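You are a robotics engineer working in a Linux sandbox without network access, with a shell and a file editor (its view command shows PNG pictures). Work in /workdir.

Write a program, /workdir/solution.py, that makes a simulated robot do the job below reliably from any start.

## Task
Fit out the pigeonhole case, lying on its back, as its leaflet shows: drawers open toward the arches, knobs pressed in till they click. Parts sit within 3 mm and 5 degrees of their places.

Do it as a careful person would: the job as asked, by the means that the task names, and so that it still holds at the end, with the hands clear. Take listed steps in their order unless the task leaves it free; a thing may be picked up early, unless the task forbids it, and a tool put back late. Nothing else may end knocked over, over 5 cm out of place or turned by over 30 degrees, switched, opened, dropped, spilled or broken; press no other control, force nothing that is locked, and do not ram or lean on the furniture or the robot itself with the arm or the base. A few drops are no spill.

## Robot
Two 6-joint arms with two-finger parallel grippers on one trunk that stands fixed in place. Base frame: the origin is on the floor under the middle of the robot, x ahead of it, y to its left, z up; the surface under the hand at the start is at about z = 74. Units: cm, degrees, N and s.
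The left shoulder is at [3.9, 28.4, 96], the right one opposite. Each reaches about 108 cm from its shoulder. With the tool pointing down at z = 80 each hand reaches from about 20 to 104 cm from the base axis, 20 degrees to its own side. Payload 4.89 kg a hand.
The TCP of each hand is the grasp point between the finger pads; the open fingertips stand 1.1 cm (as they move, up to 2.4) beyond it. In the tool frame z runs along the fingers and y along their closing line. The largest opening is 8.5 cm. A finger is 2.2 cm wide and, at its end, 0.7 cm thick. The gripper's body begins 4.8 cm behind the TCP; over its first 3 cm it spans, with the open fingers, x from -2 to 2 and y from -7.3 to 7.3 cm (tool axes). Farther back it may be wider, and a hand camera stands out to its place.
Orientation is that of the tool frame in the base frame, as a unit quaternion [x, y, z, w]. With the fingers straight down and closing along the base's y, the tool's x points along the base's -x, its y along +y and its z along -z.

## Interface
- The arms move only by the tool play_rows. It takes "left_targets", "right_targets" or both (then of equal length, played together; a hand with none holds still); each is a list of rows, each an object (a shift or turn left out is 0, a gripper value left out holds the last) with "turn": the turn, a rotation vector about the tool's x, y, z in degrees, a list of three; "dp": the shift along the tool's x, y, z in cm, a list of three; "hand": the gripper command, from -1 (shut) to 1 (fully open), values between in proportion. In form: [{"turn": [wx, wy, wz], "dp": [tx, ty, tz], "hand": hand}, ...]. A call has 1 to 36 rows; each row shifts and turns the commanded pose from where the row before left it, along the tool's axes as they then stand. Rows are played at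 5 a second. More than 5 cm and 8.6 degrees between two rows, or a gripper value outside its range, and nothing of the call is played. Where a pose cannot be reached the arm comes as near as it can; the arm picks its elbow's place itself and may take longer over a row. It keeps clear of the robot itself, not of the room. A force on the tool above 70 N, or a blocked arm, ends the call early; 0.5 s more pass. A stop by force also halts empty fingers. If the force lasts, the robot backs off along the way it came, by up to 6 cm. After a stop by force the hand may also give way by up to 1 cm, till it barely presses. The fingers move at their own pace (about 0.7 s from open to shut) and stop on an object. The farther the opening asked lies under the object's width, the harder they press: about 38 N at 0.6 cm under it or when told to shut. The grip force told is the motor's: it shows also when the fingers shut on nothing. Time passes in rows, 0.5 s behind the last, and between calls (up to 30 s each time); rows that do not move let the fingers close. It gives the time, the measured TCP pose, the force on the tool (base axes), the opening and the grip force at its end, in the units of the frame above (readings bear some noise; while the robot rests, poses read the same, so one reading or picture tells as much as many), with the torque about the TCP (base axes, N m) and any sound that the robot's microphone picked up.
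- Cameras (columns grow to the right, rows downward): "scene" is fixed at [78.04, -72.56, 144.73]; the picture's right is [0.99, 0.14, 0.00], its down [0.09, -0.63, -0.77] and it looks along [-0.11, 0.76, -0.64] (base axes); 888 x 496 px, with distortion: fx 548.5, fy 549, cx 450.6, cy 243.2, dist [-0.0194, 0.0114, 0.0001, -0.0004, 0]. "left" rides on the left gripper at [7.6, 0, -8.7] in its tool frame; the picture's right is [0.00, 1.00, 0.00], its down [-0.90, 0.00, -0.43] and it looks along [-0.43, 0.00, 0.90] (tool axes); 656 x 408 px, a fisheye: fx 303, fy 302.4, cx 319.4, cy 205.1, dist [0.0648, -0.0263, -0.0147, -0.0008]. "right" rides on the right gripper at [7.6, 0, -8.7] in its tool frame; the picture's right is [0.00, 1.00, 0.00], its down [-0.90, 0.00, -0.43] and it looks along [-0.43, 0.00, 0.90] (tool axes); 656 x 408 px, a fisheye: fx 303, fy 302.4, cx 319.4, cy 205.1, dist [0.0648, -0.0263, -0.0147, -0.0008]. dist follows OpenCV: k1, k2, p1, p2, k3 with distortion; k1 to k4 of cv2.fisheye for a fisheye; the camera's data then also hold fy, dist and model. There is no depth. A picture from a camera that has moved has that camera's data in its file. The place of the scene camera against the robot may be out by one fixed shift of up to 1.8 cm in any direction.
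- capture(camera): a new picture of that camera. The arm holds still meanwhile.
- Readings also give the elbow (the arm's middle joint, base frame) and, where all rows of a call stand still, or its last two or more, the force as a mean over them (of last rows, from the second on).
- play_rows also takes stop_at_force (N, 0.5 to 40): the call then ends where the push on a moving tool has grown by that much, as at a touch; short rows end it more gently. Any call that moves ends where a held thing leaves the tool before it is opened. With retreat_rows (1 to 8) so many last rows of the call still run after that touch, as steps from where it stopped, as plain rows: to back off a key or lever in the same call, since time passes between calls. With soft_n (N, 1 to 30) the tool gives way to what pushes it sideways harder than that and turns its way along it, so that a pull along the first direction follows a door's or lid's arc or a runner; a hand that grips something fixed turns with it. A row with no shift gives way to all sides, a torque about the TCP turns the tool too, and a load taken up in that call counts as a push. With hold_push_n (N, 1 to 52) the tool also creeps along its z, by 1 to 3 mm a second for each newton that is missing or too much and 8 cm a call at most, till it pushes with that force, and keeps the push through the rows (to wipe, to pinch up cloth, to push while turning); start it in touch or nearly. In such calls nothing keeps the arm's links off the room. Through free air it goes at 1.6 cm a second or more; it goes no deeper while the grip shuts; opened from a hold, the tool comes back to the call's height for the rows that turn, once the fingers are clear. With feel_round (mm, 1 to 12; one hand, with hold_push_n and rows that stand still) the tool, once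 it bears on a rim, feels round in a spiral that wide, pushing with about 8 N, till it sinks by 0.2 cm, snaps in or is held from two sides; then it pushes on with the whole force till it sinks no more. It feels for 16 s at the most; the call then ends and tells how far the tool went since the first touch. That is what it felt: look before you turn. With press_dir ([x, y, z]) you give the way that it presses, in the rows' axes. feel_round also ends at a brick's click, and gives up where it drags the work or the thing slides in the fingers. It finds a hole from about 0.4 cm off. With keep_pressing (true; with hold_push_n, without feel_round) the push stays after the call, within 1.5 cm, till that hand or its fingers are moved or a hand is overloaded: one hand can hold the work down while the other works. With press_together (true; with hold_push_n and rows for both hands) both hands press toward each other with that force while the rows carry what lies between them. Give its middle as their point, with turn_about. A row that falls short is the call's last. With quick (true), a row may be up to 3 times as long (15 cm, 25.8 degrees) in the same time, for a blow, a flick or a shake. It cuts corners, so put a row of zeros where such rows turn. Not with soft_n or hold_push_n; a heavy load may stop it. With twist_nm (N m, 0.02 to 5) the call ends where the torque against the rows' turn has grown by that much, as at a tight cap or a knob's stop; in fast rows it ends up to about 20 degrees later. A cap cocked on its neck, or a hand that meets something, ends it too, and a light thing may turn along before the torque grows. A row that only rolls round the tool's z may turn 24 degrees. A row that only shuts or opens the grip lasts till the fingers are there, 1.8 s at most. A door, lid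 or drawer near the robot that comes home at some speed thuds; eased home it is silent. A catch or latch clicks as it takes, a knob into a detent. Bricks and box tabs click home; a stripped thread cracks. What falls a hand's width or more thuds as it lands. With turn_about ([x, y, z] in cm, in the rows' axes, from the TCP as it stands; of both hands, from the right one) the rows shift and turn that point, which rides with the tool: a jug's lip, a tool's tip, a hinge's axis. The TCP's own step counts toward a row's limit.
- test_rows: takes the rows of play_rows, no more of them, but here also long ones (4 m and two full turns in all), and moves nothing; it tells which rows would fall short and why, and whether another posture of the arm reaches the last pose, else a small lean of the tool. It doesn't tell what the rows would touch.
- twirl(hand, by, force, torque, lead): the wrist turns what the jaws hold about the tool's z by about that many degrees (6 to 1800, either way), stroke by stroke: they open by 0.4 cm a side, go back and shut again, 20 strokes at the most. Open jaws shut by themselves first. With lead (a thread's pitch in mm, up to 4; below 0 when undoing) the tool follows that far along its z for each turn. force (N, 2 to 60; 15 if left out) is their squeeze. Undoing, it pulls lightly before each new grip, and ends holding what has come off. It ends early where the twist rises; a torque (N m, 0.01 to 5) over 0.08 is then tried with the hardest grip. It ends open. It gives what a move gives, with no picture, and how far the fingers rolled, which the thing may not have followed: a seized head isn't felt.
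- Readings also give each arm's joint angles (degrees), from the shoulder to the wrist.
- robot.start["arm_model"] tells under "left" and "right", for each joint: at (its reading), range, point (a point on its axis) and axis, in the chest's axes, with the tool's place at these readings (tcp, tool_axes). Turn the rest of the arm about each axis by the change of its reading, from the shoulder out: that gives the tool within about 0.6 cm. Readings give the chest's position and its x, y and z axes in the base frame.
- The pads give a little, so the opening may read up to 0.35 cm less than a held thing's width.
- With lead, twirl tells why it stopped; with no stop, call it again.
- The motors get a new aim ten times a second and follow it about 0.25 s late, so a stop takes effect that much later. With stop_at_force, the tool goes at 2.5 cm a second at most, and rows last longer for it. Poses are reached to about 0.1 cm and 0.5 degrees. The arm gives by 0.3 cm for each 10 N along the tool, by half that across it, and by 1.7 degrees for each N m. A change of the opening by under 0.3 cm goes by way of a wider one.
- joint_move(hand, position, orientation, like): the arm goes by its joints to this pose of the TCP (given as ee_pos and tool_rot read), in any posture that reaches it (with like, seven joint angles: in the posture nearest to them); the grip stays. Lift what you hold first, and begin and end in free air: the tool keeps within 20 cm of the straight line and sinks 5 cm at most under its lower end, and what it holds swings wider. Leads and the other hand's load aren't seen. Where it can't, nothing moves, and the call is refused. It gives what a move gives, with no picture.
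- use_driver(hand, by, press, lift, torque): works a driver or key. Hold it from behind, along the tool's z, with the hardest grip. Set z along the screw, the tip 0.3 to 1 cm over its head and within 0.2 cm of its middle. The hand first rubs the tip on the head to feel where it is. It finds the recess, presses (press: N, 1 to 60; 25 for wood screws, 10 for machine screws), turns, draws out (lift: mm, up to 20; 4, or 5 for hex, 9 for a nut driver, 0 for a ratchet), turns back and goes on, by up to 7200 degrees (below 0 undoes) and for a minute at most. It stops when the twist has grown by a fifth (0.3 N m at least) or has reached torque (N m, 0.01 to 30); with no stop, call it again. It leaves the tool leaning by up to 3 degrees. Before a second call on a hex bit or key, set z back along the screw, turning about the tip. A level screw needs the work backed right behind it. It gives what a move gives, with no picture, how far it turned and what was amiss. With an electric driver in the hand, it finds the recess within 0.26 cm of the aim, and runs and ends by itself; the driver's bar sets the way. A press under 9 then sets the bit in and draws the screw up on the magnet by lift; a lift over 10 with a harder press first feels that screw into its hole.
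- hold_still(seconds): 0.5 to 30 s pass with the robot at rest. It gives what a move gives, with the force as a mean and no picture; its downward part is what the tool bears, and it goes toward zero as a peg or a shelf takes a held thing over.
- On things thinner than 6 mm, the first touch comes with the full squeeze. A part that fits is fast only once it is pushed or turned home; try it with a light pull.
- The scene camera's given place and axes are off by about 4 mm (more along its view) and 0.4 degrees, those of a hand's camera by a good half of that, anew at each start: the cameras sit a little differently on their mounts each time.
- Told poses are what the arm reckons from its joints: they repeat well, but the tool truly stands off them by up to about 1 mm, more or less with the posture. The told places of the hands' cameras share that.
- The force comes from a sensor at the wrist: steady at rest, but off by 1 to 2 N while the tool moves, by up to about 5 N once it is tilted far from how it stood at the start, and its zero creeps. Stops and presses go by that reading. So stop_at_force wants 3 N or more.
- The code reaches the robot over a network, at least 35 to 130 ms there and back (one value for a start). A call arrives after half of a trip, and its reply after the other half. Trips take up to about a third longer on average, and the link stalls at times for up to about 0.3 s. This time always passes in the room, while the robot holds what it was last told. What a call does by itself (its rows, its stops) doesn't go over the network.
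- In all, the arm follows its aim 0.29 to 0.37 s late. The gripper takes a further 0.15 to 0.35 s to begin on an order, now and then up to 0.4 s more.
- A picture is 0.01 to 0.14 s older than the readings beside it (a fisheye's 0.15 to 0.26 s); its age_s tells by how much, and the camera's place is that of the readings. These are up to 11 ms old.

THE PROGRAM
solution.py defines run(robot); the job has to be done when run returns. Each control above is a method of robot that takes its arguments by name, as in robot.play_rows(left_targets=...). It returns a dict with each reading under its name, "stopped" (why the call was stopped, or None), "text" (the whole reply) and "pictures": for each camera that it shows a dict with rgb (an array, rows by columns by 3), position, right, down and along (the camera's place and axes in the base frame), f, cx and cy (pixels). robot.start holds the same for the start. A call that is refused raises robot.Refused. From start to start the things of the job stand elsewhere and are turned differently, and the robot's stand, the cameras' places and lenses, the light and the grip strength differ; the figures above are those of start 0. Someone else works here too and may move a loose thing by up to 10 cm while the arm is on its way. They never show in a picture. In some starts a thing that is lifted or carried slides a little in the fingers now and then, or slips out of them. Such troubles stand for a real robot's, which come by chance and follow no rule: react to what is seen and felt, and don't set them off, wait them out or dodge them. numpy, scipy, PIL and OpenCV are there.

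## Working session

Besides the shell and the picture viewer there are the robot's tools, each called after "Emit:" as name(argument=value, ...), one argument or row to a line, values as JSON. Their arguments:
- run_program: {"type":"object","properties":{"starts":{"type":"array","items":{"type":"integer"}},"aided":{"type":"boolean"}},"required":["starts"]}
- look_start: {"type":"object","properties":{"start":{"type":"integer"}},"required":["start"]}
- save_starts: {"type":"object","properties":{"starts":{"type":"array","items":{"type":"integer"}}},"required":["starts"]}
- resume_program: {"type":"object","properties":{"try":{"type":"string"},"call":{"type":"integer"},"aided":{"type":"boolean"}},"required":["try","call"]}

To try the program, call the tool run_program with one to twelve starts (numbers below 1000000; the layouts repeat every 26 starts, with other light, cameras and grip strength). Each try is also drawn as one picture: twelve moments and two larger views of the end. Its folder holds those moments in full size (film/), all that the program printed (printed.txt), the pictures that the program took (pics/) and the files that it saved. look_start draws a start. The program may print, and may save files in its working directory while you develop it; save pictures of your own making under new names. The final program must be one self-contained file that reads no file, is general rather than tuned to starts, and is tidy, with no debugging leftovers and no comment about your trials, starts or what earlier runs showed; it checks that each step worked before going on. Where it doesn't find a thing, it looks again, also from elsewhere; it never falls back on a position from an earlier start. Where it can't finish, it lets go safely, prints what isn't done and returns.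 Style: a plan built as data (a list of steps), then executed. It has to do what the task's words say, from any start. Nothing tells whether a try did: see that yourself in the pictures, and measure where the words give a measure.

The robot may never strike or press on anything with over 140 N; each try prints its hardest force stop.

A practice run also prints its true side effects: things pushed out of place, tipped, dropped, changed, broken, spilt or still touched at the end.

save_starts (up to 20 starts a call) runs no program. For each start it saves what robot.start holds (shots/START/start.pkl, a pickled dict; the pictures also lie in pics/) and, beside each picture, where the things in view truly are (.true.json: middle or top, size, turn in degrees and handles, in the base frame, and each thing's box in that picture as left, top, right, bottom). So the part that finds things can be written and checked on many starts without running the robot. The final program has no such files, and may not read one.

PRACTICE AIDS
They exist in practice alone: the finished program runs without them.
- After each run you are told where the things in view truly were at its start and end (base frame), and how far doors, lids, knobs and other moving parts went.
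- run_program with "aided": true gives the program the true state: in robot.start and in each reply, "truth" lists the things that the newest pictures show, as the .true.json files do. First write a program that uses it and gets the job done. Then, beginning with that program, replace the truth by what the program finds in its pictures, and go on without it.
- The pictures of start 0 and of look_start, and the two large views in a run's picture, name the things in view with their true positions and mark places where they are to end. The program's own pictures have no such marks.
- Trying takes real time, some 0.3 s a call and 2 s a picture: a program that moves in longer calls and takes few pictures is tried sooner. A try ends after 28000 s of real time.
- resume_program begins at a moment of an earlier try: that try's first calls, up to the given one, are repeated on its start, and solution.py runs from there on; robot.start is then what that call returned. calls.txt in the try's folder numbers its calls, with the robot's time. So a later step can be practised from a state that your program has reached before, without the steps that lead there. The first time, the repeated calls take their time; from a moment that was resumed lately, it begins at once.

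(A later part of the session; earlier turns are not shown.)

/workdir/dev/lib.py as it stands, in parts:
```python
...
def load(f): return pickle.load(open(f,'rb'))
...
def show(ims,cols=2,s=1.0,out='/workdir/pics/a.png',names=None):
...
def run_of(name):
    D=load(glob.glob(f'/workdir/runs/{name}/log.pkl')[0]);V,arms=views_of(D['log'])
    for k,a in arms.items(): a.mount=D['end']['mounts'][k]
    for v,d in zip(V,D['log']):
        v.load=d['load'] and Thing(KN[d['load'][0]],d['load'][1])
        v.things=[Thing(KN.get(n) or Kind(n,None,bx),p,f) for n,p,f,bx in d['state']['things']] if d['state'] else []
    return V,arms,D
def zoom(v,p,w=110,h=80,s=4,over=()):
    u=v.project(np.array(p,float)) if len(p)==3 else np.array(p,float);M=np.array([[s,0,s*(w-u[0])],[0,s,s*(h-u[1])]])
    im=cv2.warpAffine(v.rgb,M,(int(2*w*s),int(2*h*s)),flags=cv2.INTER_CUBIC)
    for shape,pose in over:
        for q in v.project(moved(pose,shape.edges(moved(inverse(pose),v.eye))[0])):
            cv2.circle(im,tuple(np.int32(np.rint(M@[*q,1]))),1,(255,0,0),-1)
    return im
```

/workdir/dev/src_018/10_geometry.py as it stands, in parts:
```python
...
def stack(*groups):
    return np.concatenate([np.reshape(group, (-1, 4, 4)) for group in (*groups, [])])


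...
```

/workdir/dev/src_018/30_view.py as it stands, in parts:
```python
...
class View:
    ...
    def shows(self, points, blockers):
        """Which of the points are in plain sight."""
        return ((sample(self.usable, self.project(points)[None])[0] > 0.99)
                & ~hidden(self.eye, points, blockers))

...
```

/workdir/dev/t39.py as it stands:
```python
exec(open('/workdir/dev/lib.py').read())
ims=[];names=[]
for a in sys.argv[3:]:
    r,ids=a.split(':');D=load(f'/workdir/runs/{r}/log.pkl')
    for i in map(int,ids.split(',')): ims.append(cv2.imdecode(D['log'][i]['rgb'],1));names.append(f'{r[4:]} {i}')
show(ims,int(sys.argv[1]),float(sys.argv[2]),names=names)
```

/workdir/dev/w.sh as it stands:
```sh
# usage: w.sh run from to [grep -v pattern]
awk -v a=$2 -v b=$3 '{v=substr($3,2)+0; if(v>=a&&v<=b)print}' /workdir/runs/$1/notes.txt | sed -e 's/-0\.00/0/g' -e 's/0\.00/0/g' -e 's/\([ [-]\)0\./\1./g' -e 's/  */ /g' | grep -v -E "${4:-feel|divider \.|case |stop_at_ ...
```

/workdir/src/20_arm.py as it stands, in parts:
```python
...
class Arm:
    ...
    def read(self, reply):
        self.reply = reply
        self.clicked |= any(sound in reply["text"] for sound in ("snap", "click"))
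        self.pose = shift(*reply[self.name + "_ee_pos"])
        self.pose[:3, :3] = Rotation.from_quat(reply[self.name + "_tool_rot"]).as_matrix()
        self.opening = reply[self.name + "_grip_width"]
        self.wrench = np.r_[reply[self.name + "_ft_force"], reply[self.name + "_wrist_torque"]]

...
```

```bash
cd /workdir; export OMP_NUM_THREADS=1; sh dev/w.sh 019_start19 103 140 "feel|divider \.|case |stop_at_force|held|push|front"; echo; sh dev/w.sh 019_start22 119 135 ; echo; sh dev/w.sh 019_start12 100 140 "feel|divider \.|case |stop_at_force|held|push|front"
```

```text
1194s c763 v103 rest 0 0 0 0
1196s c764 v103 press 8 86.14 [.90 -1.70 6.80 .18 .02 .01]
1200s c768 v104 placed 0 1.00 [-.06 -.01 0 0 0 0]
1201s c769 v104 move knob 12.30 right [79.79 -29.54 76.70] G(1.6,75,0,0.0) -105.00 0 0
1208s c773 v105 pick .44 .44 [.35 .08 0 0 0 0]
1217s c776 v106 pick .25 .14 [.07 -.12 0 0 0 0]
1217s c776 v106 trouble the knob is not where it was
1243s c790 v110 move knob 12.30 right [79.76 -29.99 76.70] G(1.6,30,0,0.0) -150 0 0
1253s c794 v111 pick .66 .73 [-.05 0 0 0 0 0]
1262s c797 v112 pick .57 .50 [.02 0 0 0 0 0]
1268s c803 v112 trouble the knob is not in the fingers
1295s c817 v116 move knob 12.30 right [79.71 -30.10 76.70] G(1.6,30,0,0.0) 30 0 0
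1300s c821 v117 pick .31 .31 [-.16 -.06 0 0 0 0]
1300s c821 v117 trouble the knob is not where it was
1327s c835 v121 move knob 12.30 right [79.70 -30.09 76.70] G(1.6,45,0,0.0) -135.00 0 0
1332s c839 v122 pick .25 .26 [.12 .09 0 0 0 0]
1332s c839 v122 trouble the knob is not where it was
1359s c853 v126 move knob 4.10 right [97.07 -26.64 76.70] G(1.6,45,0,0.0) -135.00 -10 1.00
1370s c857 v127 pick 1.00 1.00 [-.01 .02 0 0 0 0]
1378s c860 v128 pick .94 .91 [.02 .04 0 0 0 0]
1386s c868 v129 shut 1.60 [0 0 -.01 0 .01 0] 1.00 [.02 .01 0 -.09 -.09 0]
1424s c895 v131 > play_rows [] heard: snap
1426s c897 v131 rest 0 0 0 -.13
1430s c901 v132 placed 0 .99 [-.07 -.04 0 0 0 0]
1431s c902 v132 move knob 12.30 right [61.94 -23.68 76.70] G(1.6,150,0,0.0) -30 -10 2.16
1442s c906 v133 pick .38 .38 [.03 .17 0 0 0 0]
1442s c906 v133 trouble the knob is not where it was
1471s c920 v137 move knob 12.30 right [79.57 -29.87 76.70] G(1.6,45,0,0.0) 45.00 0 0
1476s c924 v138 pick .25 .25 [-.19 -.11 0 0 0 0]
1476s c924 v138 trouble the knob is not where it was

1296s c836 v119 held .70 .70 [0 0 -.01 -.49 .25 0]
1296s c836 v119 front .97 [.05 .07 0 0 0 -.01]
1299s c839 v120 held .95 .95 [0 .01 .01 .35 -.33 0]
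1299s c839 v120 front .90 [.04 .07 0 0 0 .02]
1326s c860 v120 > play_rows [] heard: snap
1328s c862 v120 rest 0 0 0 -.12
1332s c866 v121 placed 0 1.00 [-.09 0 0 0 0 0]
1333s c867 v121 move knob 12.30 right [87.24 -25.56 76.70] G(1.6,165,-.45,0.0) -15.00 0 1.50
1342s c871 v122 pick .58 .57 [.05 .24 0 0 0 0]
1350s c874 v123 pick .25 .07 [.01 -.03 0 0 0 0]
1350s c874 v123 trouble the knob is not where it was
1380s c888 v127 move knob 12.30 right [87.32 -25.77 76.70] G(1.6,120,0,0.0) 120 0 1.33
1386s c892 v128 pick .34 .34 [-.05 .10 0 0 0 0]
1386s c892 v128 trouble the knob is not where it was
1410s c906 v132 move knob 12.30 right [87.31 -25.72 76.70] G(1.6,120,0.45,0.0) -60 0 1.35
1417s c910 v133 pick .51 .50 [-.10 -.30 0 0 0 0]
1426s c913 v134 pick .37 .31 [-.02 -.02 0 0 0 0]
1426s c913 v134 trouble the knob is not where it was

1267s c795 v122 move knob -12.30 left [56.64 -7.78 76.70] G(1.6,60,0,0.0) -120 0 0
1278s c799 v123 pick 1.00 1.00 [.01 .09 0 0 0 0]
1286s c802 v124 pick .96 .93 [.01 .02 0 0 0 0]
1294s c810 v125 shut 1.52 [.02 0 0 0 -.11 0] .98 [0 .01 0 .15 .25 0]
1328s c836 v127 rest 0 0 0 .01
1330s c837 v127 press 8 86.13 [-.20 .90 6.20 -.07 .08 -.02]
1334s c841 v128 placed 0 1.00 [-.02 .04 0 0 0 0]
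1335s c842 v128 move knob -4.10 right [92.10 -16.79 76.70] G(1.6,0,0,0.0) 180 0 1.24
1351s c847 v129 pick 1.00 1.00 [.02 -.09 0 0 0 0]
1359s c850 v130 pick 1.00 .99 [.01 .01 0 0 0 0]
1363s c854 v131 shut 1.52 [0 0 -.01 0 -.15 0] 1.00 [.01 0 0 .20 0 0]
1394s c875 v133 rest 0 0 0 -.01
1396s c876 v133 press 8 86.15 [-.20 1.10 7.30 -.27 .12 -.02]
1400s c880 v134 placed 0 .99 [-.04 0 0 0 0 0]
1419s c882 v134 END
```

```bash
cd /workdir; export OMP_NUM_THREADS=1; python dev/t39.py 3 0.8 019_start19:105,106,111,133 019_start22:122,123; python - <<'E'
exec(open('/workdir/dev/lib.py').read())
for r in('12','19','22'):
    D=load(f'/workdir/runs/019_start{r}/log.pkl')
    print(r,[(n[:4],p[:2,3].round(1).tolist()) for n,p,f,b in D['end']['things'] if n in('knob','knob holder','rack') and not f])
E
```

```text
12 [('rack', [48.9, 30.1]), ('rack', [87.9, -8.3]), ('knob', [77.8, -23.0]), ('knob', [102.3, 4.3])]
19 [('rack', [48.9, 15.9]), ('rack', [87.9, -22.4]), ('knob', [77.7, -37.2]), ('knob', [79.7, -30.1])]
22 [('rack', [48.9, 23.0]), ('rack', [87.9, -15.3]), ('knob', [77.7, -30.2]), ('knob', [87.3, -25.7])]
```

View /workdir/pics/a.png

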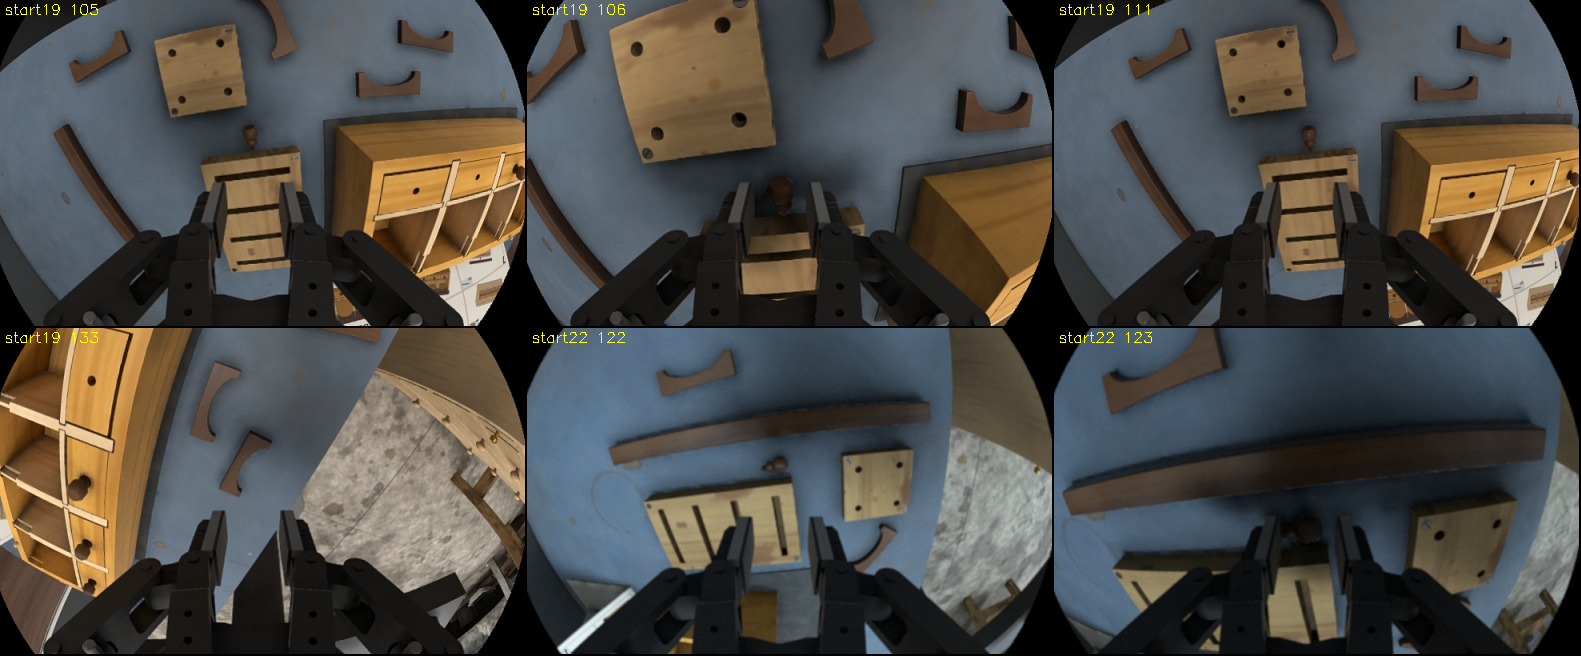

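```bash
cd /workdir; export OMP_NUM_THREADS=1
cat > dev/t40.py <<'E'
exec(open('/workdir/dev/lib.py').read())
ims=[];names=[]
for r,p in(('019_start19',(79.7,-30.1,74.8)),('019_start22',(87.3,-25.7,74.8))):
    V,arms,D=run_of(r);p=np.array(p)
    c=[(np.linalg.norm(v.eye-p),i) for i,v in enumerate(V) if i>100 and v.shows(p[None]+(0,0,.3),stack())[0]]
    for d,i in sorted(c)[:6]:
        im=zoom(V[i],p,40*14/d,40*14/d,3.2*d/14);ims.append(np.uint8(255*(im/255.)**.55));names.append(f'{r[4:]} {i} {d:.0f}')
show(ims,6,names=names)
E
python dev/t40.py
```

```text
(no output)
```

View /workdir/pics/a.png

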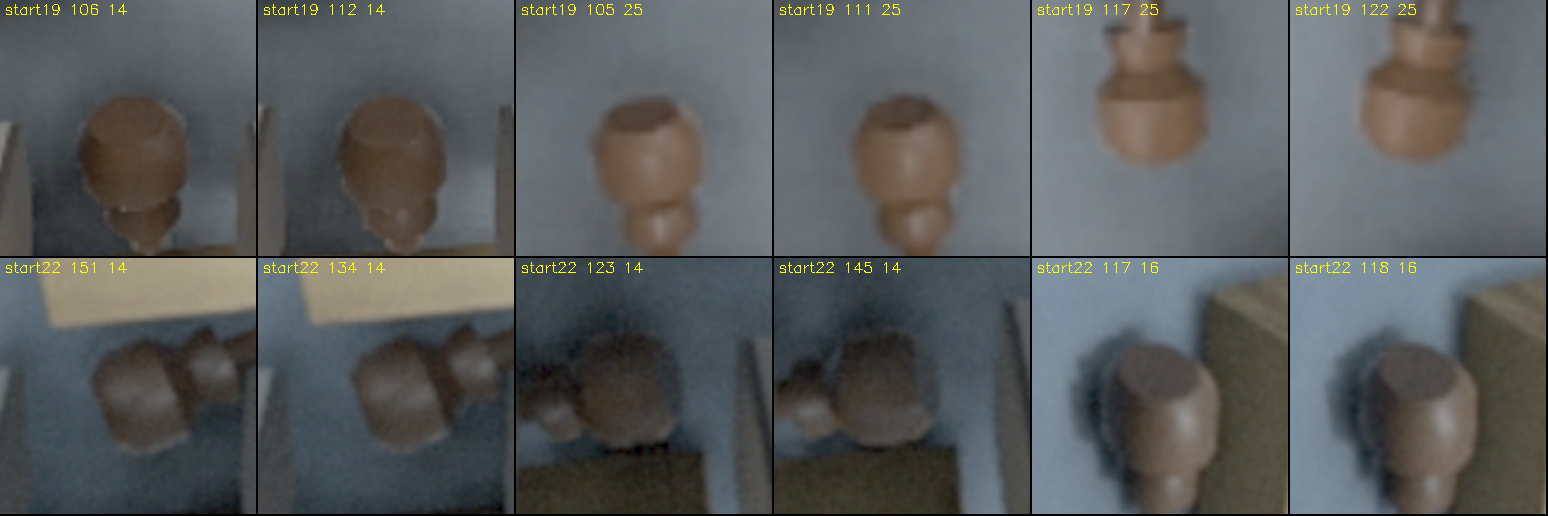

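```bash
cd /workdir; ls; wc -l src/*.py; cat src/00_head.py src/10_geometry.py src/20_arm.py
```

```text
__pycache__
dev
layouts.txt
pics
plotlay.py
runs
shots
solution.py
src
start0
   23 src/00_head.py
   89 src/10_geometry.py
  173 src/20_arm.py
  150 src/30_view.py
  181 src/40_shapes.py
  147 src/50_parts.py
  215 src/60_bench.py
  105 src/70_finder.py
  121 src/75_planner.py
  325 src/80_fitter.py
 1529 total
"""Fits out the pigeonhole case as its leaflet shows.

The hand cameras find the case and the parts.  A list of steps, one for each part in
the leaflet's order, is then worked through: choose a grasp that suits both ends of the
way, pick the part, measure it in the fingers, feel it into its place and check it.
Lengths are in cm, angles in degrees, forces in N; poses are 4 x 4 matrices.
"""
import functools
import itertools
from dataclasses import dataclass

import cv2
import numpy as np
from scipy.optimize import linear_sum_assignment
from scipy.spatial.transform import Rotation

TABLE = 74.0


class Trouble(Exception):
    """Something did not go as planned."""


# ---------------------------------------------------------------------------- geometry

def shift(x=0.0, y=0.0, z=0.0):
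    pose = np.eye(4)
    pose[:3, 3] = x, y, z
    return pose


def turn(x=0.0, y=0.0, z=0.0):
    pose = np.eye(4)
    pose[:3, :3] = cv2.Rodrigues(np.radians([x, y, z]).astype(float))[0]
    return pose


def inverse(pose):
    return np.linalg.inv(pose)


def moved(pose, points):
    return np.asarray(points, float) @ pose[:3, :3].T + pose[:3, 3]


def as_step(pose):
    """A pose as six numbers: its shift and its rotation vector."""
    return np.r_[pose[:3, 3], np.degrees(Rotation.from_matrix(pose[:3, :3]).as_rotvec())]


def as_pose(step):
    return shift(*step[:3]) @ turn(*step[3:])


def heading(pose):
    return np.degrees(np.arctan2(pose[1, 0], pose[0, 0]))


def distance(a, b):
    return np.linalg.norm(a[:3, 3] - b[:3, 3])


def unit(vectors):
    return vectors / (np.linalg.norm(vectors, axis=-1, keepdims=True) + 1e-12)


def line(start, goal, pace=3.0, spin=6.0):
    """Poses on the straight way to the goal, at most `pace` and `spin` apart."""
    step = as_step(inverse(start) @ goal)
    count = int(np.ceil(max(np.linalg.norm(step[:3]) / pace, np.linalg.norm(step[3:]) / spin, 1)))
    return [start @ as_pose(step * (k + 1) / count) for k in range(count)]


def box(x, y, z):
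    """A box, given by its three spans, as the matrix that maps the cube [-1, 1] onto it."""
    low, high = np.array([x, y, z], float).T
    return shift(*(low + high) / 2) @ np.diag([*abs(high - low) / 2, 1])


def stack(*groups):
    return np.concatenate([np.reshape(group, (-1, 4, 4)) for group in (*groups, [])])


def gaps(movers, others, far=6.0):
    """For each of the first boxes, how far it is at least from all others (up to `far`)."""
    least = np.full(len(movers), far)
    size_a, size_b = (np.linalg.norm(b[:, :3, :3], axis=1) for b in (movers, others))
    span_a, span_b = (abs(b[:, :3, :3]).sum(2) for b in (movers, others))
    apart = abs(others[None, :, :3, 3] - movers[:, None, :3, 3]) - span_a[:, None] - span_b
    i, j = np.nonzero(apart.max(2) < far)
    a, b = movers[i, :3, :3].swapaxes(1, 2), others[j, :3, :3].swapaxes(1, 2)
    dirs_a, dirs_b = a / size_a[i, :, None], b / size_b[j, :, None]
    crossed = unit(np.cross(dirs_a[:, :, None], dirs_b[:, None]).reshape(-1, 9, 3))
    axes = np.concatenate([dirs_a, dirs_b, crossed], 1)
    between = (others[j, :3, 3] - movers[i, :3, 3])[:, None]
    along = abs(axes @ np.concatenate([between, a, b], 1).swapaxes(1, 2))
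    room = np.where(abs(axes).sum(2) > 0.9, along[..., 0] - along[..., 1:].sum(2), -far)
    np.minimum.at(least, i, room.max(1))
    return least


def hidden(eye, points, boxes):
    """Which points lie behind one of the boxes, seen from the eye."""
    covered = np.zeros(len(points), bool)
    for into in np.linalg.inv(boxes):
        start, way = moved(into, eye)[:, None], into[:3, :3] @ (points - eye).T + 1e-12
        first, second = (-1 - start) / way, (1 - start) / way
        enter, leave = np.minimum(first, second).max(0), np.maximum(first, second).min(0)
        covered |= (enter < leave) & (enter < 1) & (leave > 0)
    return covered


# ------------------------------------------------------------------------------- robot

UPPER_ARM, FOREARM, WRIST_SIDE, WRIST_LINK, HAND_LENGTH = 42.5, 39.2, 13.4, 10.0, 24.2
JOINT_LOW = np.array([-150, -60, 12, -75, 25, -171])
JOINT_HIGH = np.array([150, 105, 157, 40, 155, 171])
WIDE_OPEN = 8.5
SENSOR = 14.5       # how far behind the tool point the force is measured


def down(x, y, z, yaw=0.0, lean=0.0):
    """The fingers point down, the camera looks toward `yaw`; `lean` tips them that way."""
    return shift(x, y, z) @ turn(z=yaw) @ turn(y=180 - lean)


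def fingertip(opening):
    """How far the fingertips stand beyond the tool point."""
    return np.sqrt(5.7 ** 2 - (opening / 2 - 0.6) ** 2) - 3.268


@functools.lru_cache(maxsize=None)
def hand_boxes(opening):
    """The gripper in the tool frame: two fingertips, two fingers, links, body, camera."""
    half, end = opening / 2, fingertip(opening)
    elbow = np.array([half + 3.1, end - 4.1])
    knuckle = np.array([6.2 + 0.07 * opening, -5.8 - 0.3 * opening])
    dy, dz = knuckle - elbow
    link = (shift(0, *elbow) @ turn(x=np.degrees(np.arctan2(dz, dy)))
            @ box((-2, 2), (0, np.hypot(dy, dz)), (-2, 0)))
    side = stack(box((-1.1, 1.1), (half, half + 0.8), (end - 0.7, end)),
                 box((-1.1, 1.1), (half, half + 1.25), (end - 3.8, end - 0.7)),
                 box((-2, 2), (half, half + 3.1), (-8.5, end - 3.8)), link)
    return stack(np.stack([side, np.diag([1, -1, 1, 1]) @ side], 1),
                 box((-2, 2), (-3.9, 3.9), (-8.5, -4.8)),
                 box((-3.8, 3.8), (-3.8, 3.8), (-HAND_LENGTH - 5, -8.3)),
                 box((-5.7, 10.3), (-2, 2), (-11.8, -7.9)))


class Arm:
    """One arm with its gripper and camera."""

    def __init__(self, robot, name):
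        self.robot, self.name = robot, name
        self.side = 1 if name == "left" else -1
        self.base = np.array(robot.start["chest position"]) + [6.0, 42.0 * self.side, 0.0]
        self.clicked = False
        self.read(robot.start)
        self.mount = inverse(self.pose) @ View.told_pose(robot.start["pictures"][name])
        self.rest = down(self.base[0] + 30, self.base[1] + 4 * self.side, TABLE + 44)
        self.load = None        # the part in the fingers, with its pose in the tool's frame

    def read(self, reply):
        self.reply = reply
        self.clicked |= any(sound in reply["text"] for sound in ("snap", "click"))
        self.pose = shift(*reply[self.name + "_ee_pos"])
        self.pose[:3, :3] = Rotation.from_quat(reply[self.name + "_tool_rot"]).as_matrix()
        self.opening = reply[self.name + "_grip_width"]
        self.wrench = np.r_[reply[self.name + "_ft_force"], reply[self.name + "_wrist_torque"]]

    def joints(self, pose):
        """Swing, shoulder, elbow, pitch, side tilt and roll for a pose; None if out of reach."""
        x, _, z, point = pose[:3].T
        wrist = point - HAND_LENGTH * z - self.base
        radius = np.hypot(*wrist[:2])
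        if radius <= WRIST_SIDE:
            return None
        swing = np.arctan2(wrist[1], wrist[0]) + np.arcsin(WRIST_SIDE * self.side / radius)
        out = np.array([np.cos(swing), np.sin(swing), 0])
        pitch = np.arctan2(-z @ out, -z[2])
        tilt = np.arccos(self.side * (z[0] * out[1] - z[1] * out[0]))
        link = np.cos(pitch) * out - [0, 0, np.sin(pitch)]
        ahead, up = (wrist - WRIST_LINK * link) @ out, (wrist - WRIST_LINK * link)[2]
        bend = (ahead ** 2 + up ** 2 - UPPER_ARM ** 2 - FOREARM ** 2) / (2 * UPPER_ARM * FOREARM)
        if abs(bend) > 1:
            return None
        elbow = np.arccos(bend)
        shoulder = np.arctan2(ahead, up) - np.arctan2(FOREARM * np.sin(elbow),
                                                      UPPER_ARM + FOREARM * bend)
        roll = np.arctan2(link @ pose[:3, 1], -link @ x)
        return np.degrees([swing, shoulder, elbow, pitch, tilt, roll])

    def reaches(self, pose):
        joints = self.joints(pose)
        return joints is not None and bool(np.all((joints > JOINT_LOW) & (joints < JOINT_HIGH)))

    def frames(self, joints):
        """The frames of the forearm's end, the wrist and the tool."""
        swing, shoulder, elbow, pitch, tilt, roll = joints
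        forearm = (shift(*self.base) @ turn(z=swing) @ turn(y=shoulder) @ shift(z=UPPER_ARM)
                   @ turn(y=elbow) @ shift(z=FOREARM))
        wrist = forearm @ turn(y=pitch - shoulder - elbow) @ shift(y=-WRIST_SIDE * self.side)
        tool = (wrist @ shift(WRIST_LINK) @ turn(x=self.side * (tilt - 90)) @ turn(y=180)
                @ turn(z=roll) @ shift(z=HAND_LENGTH))
        return forearm, wrist, tool

    def link_boxes(self, pose):
        forearm, wrist, _ = self.frames(self.joints(pose))
        return stack(forearm @ box((-4.5, 4.5), (-5.5, 5.5), (-FOREARM, 4.5)),
                     wrist @ box((-5.5, WRIST_LINK), (-4.5, 4.5), (-4.5, 4.5)),
                     wrist @ box((-4.5, 4.5), (0, WRIST_SIDE * self.side), (-4.5, 4.5)))

    def boxes(self, pose, opening):
        return stack(pose @ hand_boxes(round(opening, 1)), self.link_boxes(pose))

    def swept(self, start, goal):
        """Poses one row apart on the joints' straight way, slow at both ends."""
        first, last = self.joints(start), self.joints(goal)
        fine = [self.frames(first + (last - first) * t)[2] for t in np.linspace(0, 1, 9)]
        steps = np.array([as_step(inverse(a) @ b) for a, b in zip(fine, fine[1:])])
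        count = 8 * max(np.linalg.norm(steps[:, :3], axis=1).max() / 3.2,
                        np.linalg.norm(steps[:, 3:], axis=1).max() / 6.0)
        count = int(np.ceil(count)) + 1
        even = np.arange(1, count + 1) / count
        eased = even - 0.25 * np.sin(2 * np.pi * even) / (2 * np.pi)
        return [self.frames(first + (last - first) * t)[2] for t in eased]

    def play(self, poses, opening=None, **options):
        """Moves through the poses; returns why it stopped early, if it did."""
        steps = [as_step(inverse(a) @ b) for a, b in zip([self.pose, *poses], poses)]
        rows = [{"dp": step[:3].tolist(), "turn": step[3:].tolist()} for step in steps]
        if opening is not None:
            rows[0]["hand"] = float(np.clip(2 * opening / WIDE_OPEN - 1, -1, 1))
        for first in range(0, len(rows), 36):
            try:
                self.read(self.robot.play_rows(**{self.name + "_targets": rows[first:first + 36]},
                                               **options))
            except self.robot.Refused as refusal:
                raise Trouble(f"the {self.name} arm refused to move ({refusal})") from None
            if self.reply["stopped"]:
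                break
        return self.reply["stopped"]

    def move(self, goal, pace=3.0, **options):
        return self.play(line(self.pose, goal, pace), **options)

    def step(self, *poses):
        """Moves and then rests for a moment, which steadies the force that is read."""
        self.play([*poses, poses[-1], poses[-1]])

    def settle(self, goal, point=np.eye(4)):
        """Takes out what friction in the joints has left of a point's way to its goal."""
        for _ in range(5):
            left = as_step(inverse(self.pose @ point) @ goal @ point)
            if np.linalg.norm(left[:3]) < 0.05 and np.linalg.norm(left[3:]) < 0.25:
                break
            self.move(self.pose @ point @ as_pose(0.8 * left) @ inverse(point))

    def contact(self, free, point):
        """What bears on a point of the load, against the reading `free` taken in the air.

        Returns the force, the twist about the upright through the point (N cm) and the torque
        about the closing line.  The force reading wanders by a newton, the torque about the
        sensor hardly at all, so only what both bear out is believed.
        """
        force, torque = np.split((self.wrench - free) * (1, 1, 1, 100, 100, 100), 2)
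        behind = -SENSOR * self.pose[:3, 2]
        lever = self.pose[:3, 3] + behind - point
        at_sensor = torque - np.cross(behind, force)
        at_point = at_sensor + np.cross(lever, force)
        levered = force - np.cross(at_point, lever) / (lever @ lever)
        return (np.r_[np.median([0 * force, force, levered], 0)[:2], force[2]], at_point[2],
                min(abs(np.array([torque, at_sensor]) @ self.pose[:3, 1])))

    def grip(self, opening):
        self.play([self.pose], opening)

    def wait(self, seconds=0.5):
        self.read(self.robot.hold_still(seconds=seconds))

    def look(self):
        self.wait()
        return View(self.robot.capture(camera=self.name)["pictures"][self.name], self)
```

```bash
cd /workdir; cat src/30_view.py src/40_shapes.py
```

```text
# ---------------------------------------------------------------------------- pictures

class View:
    """A picture of a hand's camera, with the hand's pose at that moment."""

    def __init__(self, picture, arm):
        self.arm, self.hand, self.opening = arm, arm.pose, arm.opening
        self.focal = np.array([picture["f"], picture["fy"]])
        self.centre = np.array([picture["cx"], picture["cy"]])
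        self.lens = np.array(picture["dist"], float)
        self.rgb = np.asarray(picture["rgb"])

    @staticmethod
    def told_pose(picture):
        pose = shift(*picture["position"])
        pose[:3, :3] = np.array([picture["right"], picture["down"], picture["along"]]).T
        return pose

    @property
    def pose(self):
        return self.hand @ self.arm.mount

    @property
    def eye(self):
        return self.pose[:3, 3]

    def project(self, points):
        local = moved(inverse(self.pose), points)
        radius = np.hypot(local[..., 0], local[..., 1]) + 1e-9
        angle = np.minimum(np.arctan2(radius, local[..., 2]), 1.25)
        bent = angle * np.polyval([*self.lens[::-1], 1], angle ** 2)
        return local[..., :2] * (bent / radius)[..., None] * self.focal + self.centre

    def rays(self, pixels):
        """Unit directions, in the camera's frame, through the given pixels."""
        flat = (np.asarray(pixels, float) - self.centre) / self.focal
        bent = np.linalg.norm(flat, axis=-1, keepdims=True) + 1e-9
        table = np.linspace(0, 1.15, 200)
        angle = np.interp(bent, table * np.polyval([*self.lens[::-1], 1], table ** 2), table)
        return np.concatenate([flat / bent * np.sin(angle), np.cos(angle)], -1)

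    def smooth(self):
        return cv2.GaussianBlur(self.rgb.astype(np.float32), (0, 0), 0.7)

    def usable(self):
        """1 where the picture shows the room, 0 on the gripper and outside the lens."""
        height, width = self.rgb.shape[:2]
        pixels = np.mgrid[1.5:width:4, 1.5:height:4].T
        rays = self.rays(pixels.reshape(-1, 2))
        mount = self.arm.mount
        free = ~hidden(mount[:3, 3], moved(mount, 30 * rays), hand_boxes(round(self.opening, 1))[:9])
        free = (free & (rays[:, 2] > 0.53)).reshape(pixels.shape[:2]).astype(np.float32)
        return cv2.resize(cv2.erode(free, np.ones((3, 3))), (width, height))

    def shows(self, points, blockers):
        """Which of the points are in plain sight."""
        return ((sample(self.usable, self.project(points)[None])[0] > 0.99)
                & ~hidden(self.eye, points, blockers))

    def tones(self):
        """How warm, green and light each pixel is, against the table's blue."""
        red, green, blue = cv2.split(np.log(self.smooth + 4))
        tones = cv2.merge([red - blue, green - (red + blue) / 2, (red + green + blue) / 3])
        room = tones[::4, ::4][self.usable[::4, ::4] > 0.9]
        room = room[room[:, 2] > np.percentile(room[:, 2], 10)]
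        return tones - np.median(room[room[:, 0] < np.percentile(room[:, 0], 6) + 0.08], axis=0)


def sample(image, pixels):
    pixels = np.asarray(pixels, np.float32)
    return cv2.remap(image, pixels[..., 0], pixels[..., 1], cv2.INTER_LINEAR)


def ramp(values, low, high):
    return np.clip((values - low) / (high - low), 0, 1)


def table_top(warm, green, light):
    """For the table's colour, against the floor's and the wall's; wood may lie anywhere."""
    return np.interp(warm, [0.1, 0.2, 0.5, 0.7], [1, -1, -1, 0])


def orange(warm, green, light):
    return 2 * ramp(warm, 0.65, 0.85) * ramp(green, 0.04, 0.1) - 1


def lit_wood(warm, green, light):
    return np.clip(light + warm / 2, 0, 1.1) * ramp(warm, 0.15, 0.35)


def walnut(warm, green, light):
    """1 for dark wood, -1 for the table and the mat, 0 for what else may stand before it."""
    wood = ramp(warm, 0.2, 0.36)
    return wood * ramp(green + 0.1 * np.maximum(light, -0.2), 0.035, 0.005) + wood - 1


def paper(warm, green, light):
    return 2 * ramp(light, 0.15, 0.35) * ramp(warm, 0.12, 0.2) * ramp(warm, 0.65, 0.5) - 1


class Grid:
    """A level raster in a frame of its own."""

    def __init__(self, frame, xs, ys, cell):
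        self.frame, self.cell = frame, cell
        self.xy = np.mgrid[xs[0]:xs[1]:cell, ys[0]:ys[1]:cell].T
        self.shape = self.xy.shape[:2]

    def points(self, z):
        return moved(self.frame, np.dstack([self.xy, np.full(self.shape, z - self.frame[2, 3])]))

    def slice(self, views, z, colour, steep=4, blockers=stack()):
        """What the views together show of a colour at this height; steep looks count most."""
        points = self.points(z)
        coarse = points[1::3, 1::3]
        total, weights = np.zeros(self.shape, np.float32), 0.03
        for view in views:
            pixels = view.project(points)
            free = ~hidden(view.eye, coarse.reshape(-1, 3), blockers).reshape(coarse.shape[:2])
            weight = (sample(view.usable, pixels) * unit(view.eye - points)[..., 2] ** steep
                      * cv2.resize(np.float32(free), self.shape[::-1]) ** 3)
            total += weight * colour(*cv2.split(sample(view.tones, pixels)))
            weights = weights + weight
        return (total / weights).astype(np.float32)

    def match(self, layers, yaws, apart=2.0):
        """The places where a pattern fits, best first, as (score, pose).

        Each layer is a slice, the pattern's points on it, and the weight of their mean.
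        """
        best, best_yaw = np.full(self.shape, -9, np.float32), np.zeros(self.shape)
        for yaw in yaws:
            score = 0
            for image, points, weight in layers:
                cells = np.rint(points @ turn(z=-yaw)[:2, :2] / self.cell).astype(int)
                reach = abs(cells).max(0)
                kernel = np.zeros(2 * reach[::-1] + 1, np.float32)
                np.add.at(kernel, tuple((cells + reach).T[::-1]), weight / len(cells))
                score = score + cv2.filter2D(image, -1, kernel, borderType=cv2.BORDER_CONSTANT)
            best_yaw[score > best] = yaw
            best = np.maximum(best, score)
        peaks = best >= cv2.dilate(best, np.ones((2 * int(apart / self.cell) + 1,) * 2))
        order = np.argsort(-best[peaks])[:24]
        return [(score, self.frame @ shift(*xy) @ turn(z=yaw)) for score, xy, yaw
                in zip(best[peaks][order], self.xy[peaks][order], best_yaw[peaks][order])]


# ------------------------------------------------------------------------------ shapes
# Every thing's frame has its origin in the middle of its top face, with z upward.

UP = np.array([0.0, 0.0, 1.0])


def rectangle(width, depth, x=0.0, y=0.0):
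    return np.array([(-1, -1), (1, -1), (1, 1), (-1, 1)]) * (width / 2, depth / 2) + (x, y)


def mirrored(right_half):
    """An outline from its right half, which is listed from front to back."""
    return np.r_[right_half, np.array(right_half)[::-1] * (-1, 1)]


def inset(outline, margin):
    """A counter-clockwise outline, drawn in by a margin all round."""
    after = unit(np.roll(outline, -1, 0) - outline)[:, ::-1] * (-1, 1)
    before = np.roll(after, 1, 0)
    return outline + margin * (before + after) / (1 + np.sum(before * after, 1, keepdims=True))


def walk(outline, spacing, margin=0.0):
    """Points along a counter-clockwise outline, and the outward normal at each."""
    points, normals = [], []
    for a, b in zip(outline, np.roll(outline, -1, 0)):
        length = np.linalg.norm(b - a)
        count = max(1, round((length - 2 * margin) / spacing), 3 * bool(margin and length > 0.5))
        if length > 2 * margin:
            way = (b - a) / length
            points += [a + way * (margin + (length - 2 * margin) * (k + 0.5) / count)
                       for k in range(count)]
            normals += [(way[1], -way[0])] * count
    return np.array(points), np.array(normals)


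def level(xy, z=0.0):
    return np.c_[xy, np.full(len(xy), z)]


class Prism:
    """A flat-topped shape with upright sides.  Light tops also stand out from their sides."""

    def __init__(self, outlines, height, spacing=0.3, light=True, bevel=0.0):
        outlines = [inset(outline, bevel) for outline in outlines]
        self.outlines, self.height, self.light = outlines, height, light
        walks = [walk(outline, spacing, 0.08) for outline in outlines]
        self.points, self.normals = (level(np.concatenate(part)) for part in zip(*walks))
        self.corners = []
        for outline in outlines:
            ways = level(unit(np.roll(outline, -1, 0) - outline))
            for corner, before, after in zip(outline, np.roll(ways, 1, 0), ways):
                if np.cross(before, after)[2] > 0.7 and height:
                    self.corners += [([*corner, -depth], np.cross(before, UP), np.cross(after, UP))
                                     for depth in np.arange(0.25, height - 0.1, spacing)]

    def pattern(self, margin):
        """Points just inside and just outside the top's edge."""
        return [(self.points + side * margin * self.normals)[:, :2] for side in (-1, 1)]

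    def edges(self, eye):
        """The edges that show from the eye: points, directions and which way is out."""
        facing = np.sum(unit(eye - self.points) * self.normals, 1)
        side = facing * self.height / (np.linalg.norm(eye - self.points, axis=1) + self.height)
        top, foot = (side < 0.001) | (self.light & (side > 0.01)), side >= 0.001
        along = np.cross(UP, self.normals)
        lower = [(self.points[foot] - self.height * UP, along[foot], self.normals[foot] - UP)]
        if self.corners:
            points, first, second = np.array(self.corners).swapaxes(0, 1)
            rim = np.sum((eye - points) * first, 1) * np.sum((eye - points) * second, 1) < 0
            lower.append((points[rim], 0 * points[rim] + UP, (first + second)[rim]))
        lower = [np.concatenate(part) for part in zip(*lower)]
        crossings = eye + (lower[0] - eye) * eye[2] / (eye[2] - lower[0][:, 2:])
        free = [cv2.pointPolygonTest(np.float32(self.outlines[0]), (x, y), True) < 0.005
                for x, y, _ in crossings]
        return [np.concatenate([upper[top], below[free]])
                for upper, below in zip((self.points, along, self.normals), lower)]


class Turned:
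    """A round shape, given by the radius and the height of its rings."""

    light = False

    def __init__(self, rings):
        self.radii, self.heights = np.array(rings, float).T
        angles = np.radians(np.arange(0, 360, 6))
        self.rounds = np.c_[np.cos(angles), np.sin(angles), 0 * angles]
        self.points = np.concatenate([radius * self.rounds + z * UP for radius, z in rings])
        self.normals = np.tile(self.rounds, (len(rings), 1))

    def pattern(self, margin):
        """Points within and just outside its widest ring."""
        return [self.rounds[:, :2] * (self.radii.max() + side * margin) for side in (-1, 1.5)]

    def edges(self, eye):
        """Its outline: the points whose line of sight passes through none of the rings."""
        share = (eye[2] - self.heights) / (eye[2] - self.points[:, 2:])
        crossings = eye[:2] + share[..., None] * (self.points[:, None, :2] - eye[:2])
        rim = np.all(np.linalg.norm(crossings, axis=2) > self.radii - 0.002, 1)
        return self.points[rim], np.cross(UP, self.normals[rim]), self.normals[rim]


def find_edges(view, shape, pose, blockers, reach):
    """Looks across each edge of the shape, `reach` pixels either way, for it in the picture.

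    Returns the edge's points, and in the picture: where they are, the way across, and
    the contrast there.
    """
    points, along, out = shape.edges(moved(inverse(pose), view.eye))
    shown = view.shows(moved(pose, points), blockers)
    points, along, out = points[shown], along[shown], out[shown]
    pixels = view.project(moved(pose, points))
    if not len(points):
        return points, pixels, pixels, np.zeros(0)
    tangent = unit(view.project(moved(pose, points + 0.01 * along)) - pixels)
    across = tangent[:, ::-1] * (1, -1)
    outward = view.project(moved(pose, points + 0.01 * out)) - pixels
    across *= np.sign(np.sum(across * outward, 1))[:, None]
    offsets = np.arange(-reach - 1.5, reach + 1.6, 0.5)
    probes = pixels[:, None] + offsets[:, None] * across[:, None]
    profile = sum(sample(view.smooth, probes + k * tangent[:, None]) for k in (-1.2, 0, 1.2)) / 3
    drop, offsets = profile[:, :-4] - profile[:, 4:], offsets[2:-2]
    contrast = np.linalg.norm(drop, axis=2) / np.sqrt(3)
    if shape.light:
        contrast = np.where((points[:, 2:] == 0) & (drop[..., 0] < 0), 0.3, 1) * contrast
    peak = (contrast[:, 1:-1] >= contrast[:, :-2]) & (contrast[:, 1:-1] > contrast[:, 2:])
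    liking = peak * np.sqrt(contrast[:, 1:-1]) * np.exp(-0.5 * (offsets[1:-1] / reach) ** 2)
    rows, best = np.arange(len(points)), liking.argmax(1) + 1
    before, at, after = (contrast[rows, best + k] for k in (-1, 0, 1))
    offset = offsets[best] + 0.25 * ((after - before) / (2 * at - before - after + 1e-6)).clip(-2, 2)
    return points, pixels + offset[:, None] * across, across, at * peak.any(1)


def agreement(view, shape, pose, blockers):
    """The share of a shape's edges that the picture shows, lengthwise and crosswise alike."""
    points, seen, across, contrast = find_edges(view, shape, pose, blockers, 2.5)
    miss = np.sum((view.project(moved(pose, points)) - seen) * across, 1)
    shares = ramp(contrast, 2, 8) / (1 + miss ** 4) @ across ** 2 / (np.sum(across ** 2, 0) + 1)
    return shares.mean()


def fit(views, shape, pose, spread, blockers=stack(), reaches=(5, 3, 2), calibrate=(),
        pivot=np.eye(4)):
    """Fits a shape's pose to the edges in the views.

    `spread` tells how far the pose may be off along and about the axes of `pivot` (0: not
    at all).  The camera mounts of the arms in `calibrate` are fitted along.  Returns the
    pose and the share of the edges that the pictures bear out.
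    """
    spread = np.r_[spread, [0.4, 0.4, 0.4, 0.5, 0.5, 0.5] * len(calibrate)]
    mounts, free = [arm.mount for arm in calibrate], np.flatnonzero(spread)

    def placed(values):
        steps = np.zeros(len(spread))
        steps[free] = values * spread[free]
        for k, arm in enumerate(calibrate):
            arm.mount = mounts[k] @ as_pose(steps[6 * k + 6:6 * k + 12])
        return pose @ pivot @ as_pose(steps[:6]) @ inverse(pivot)

    def misses(values):
        guess = placed(values)
        return np.concatenate([np.sum((view.project(moved(guess, points)) - seen) * across, 1)
                               for view, (points, seen, across, _) in zip(views, edges)])

    values, ones = np.zeros(len(free)), np.eye(len(free))
    for reach in reaches:
        edges = [find_edges(view, shape, placed(values), blockers, reach) for view in views]
        weights = ramp(np.concatenate([[], *[edge[3] for edge in edges]]), 2, 12)
        if weights.sum() < 8:
            return placed(0 * values), 0.0
        miss = misses(values)
        slopes = np.stack([misses(values + 0.01 * one) - miss for one in ones], 1) / 0.01
        change = 0 * values
        for _ in range(12):
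            pull = slopes.T * weights / (1 + ((miss + slopes @ change) / (0.2 * reach)) ** 2)
            change = -np.linalg.solve(pull @ slopes + ones, pull @ miss + values)
        values = values + change
    return placed(values), float(np.mean((abs(misses(values)) < 0.9) & (weights > 0.2)))
```

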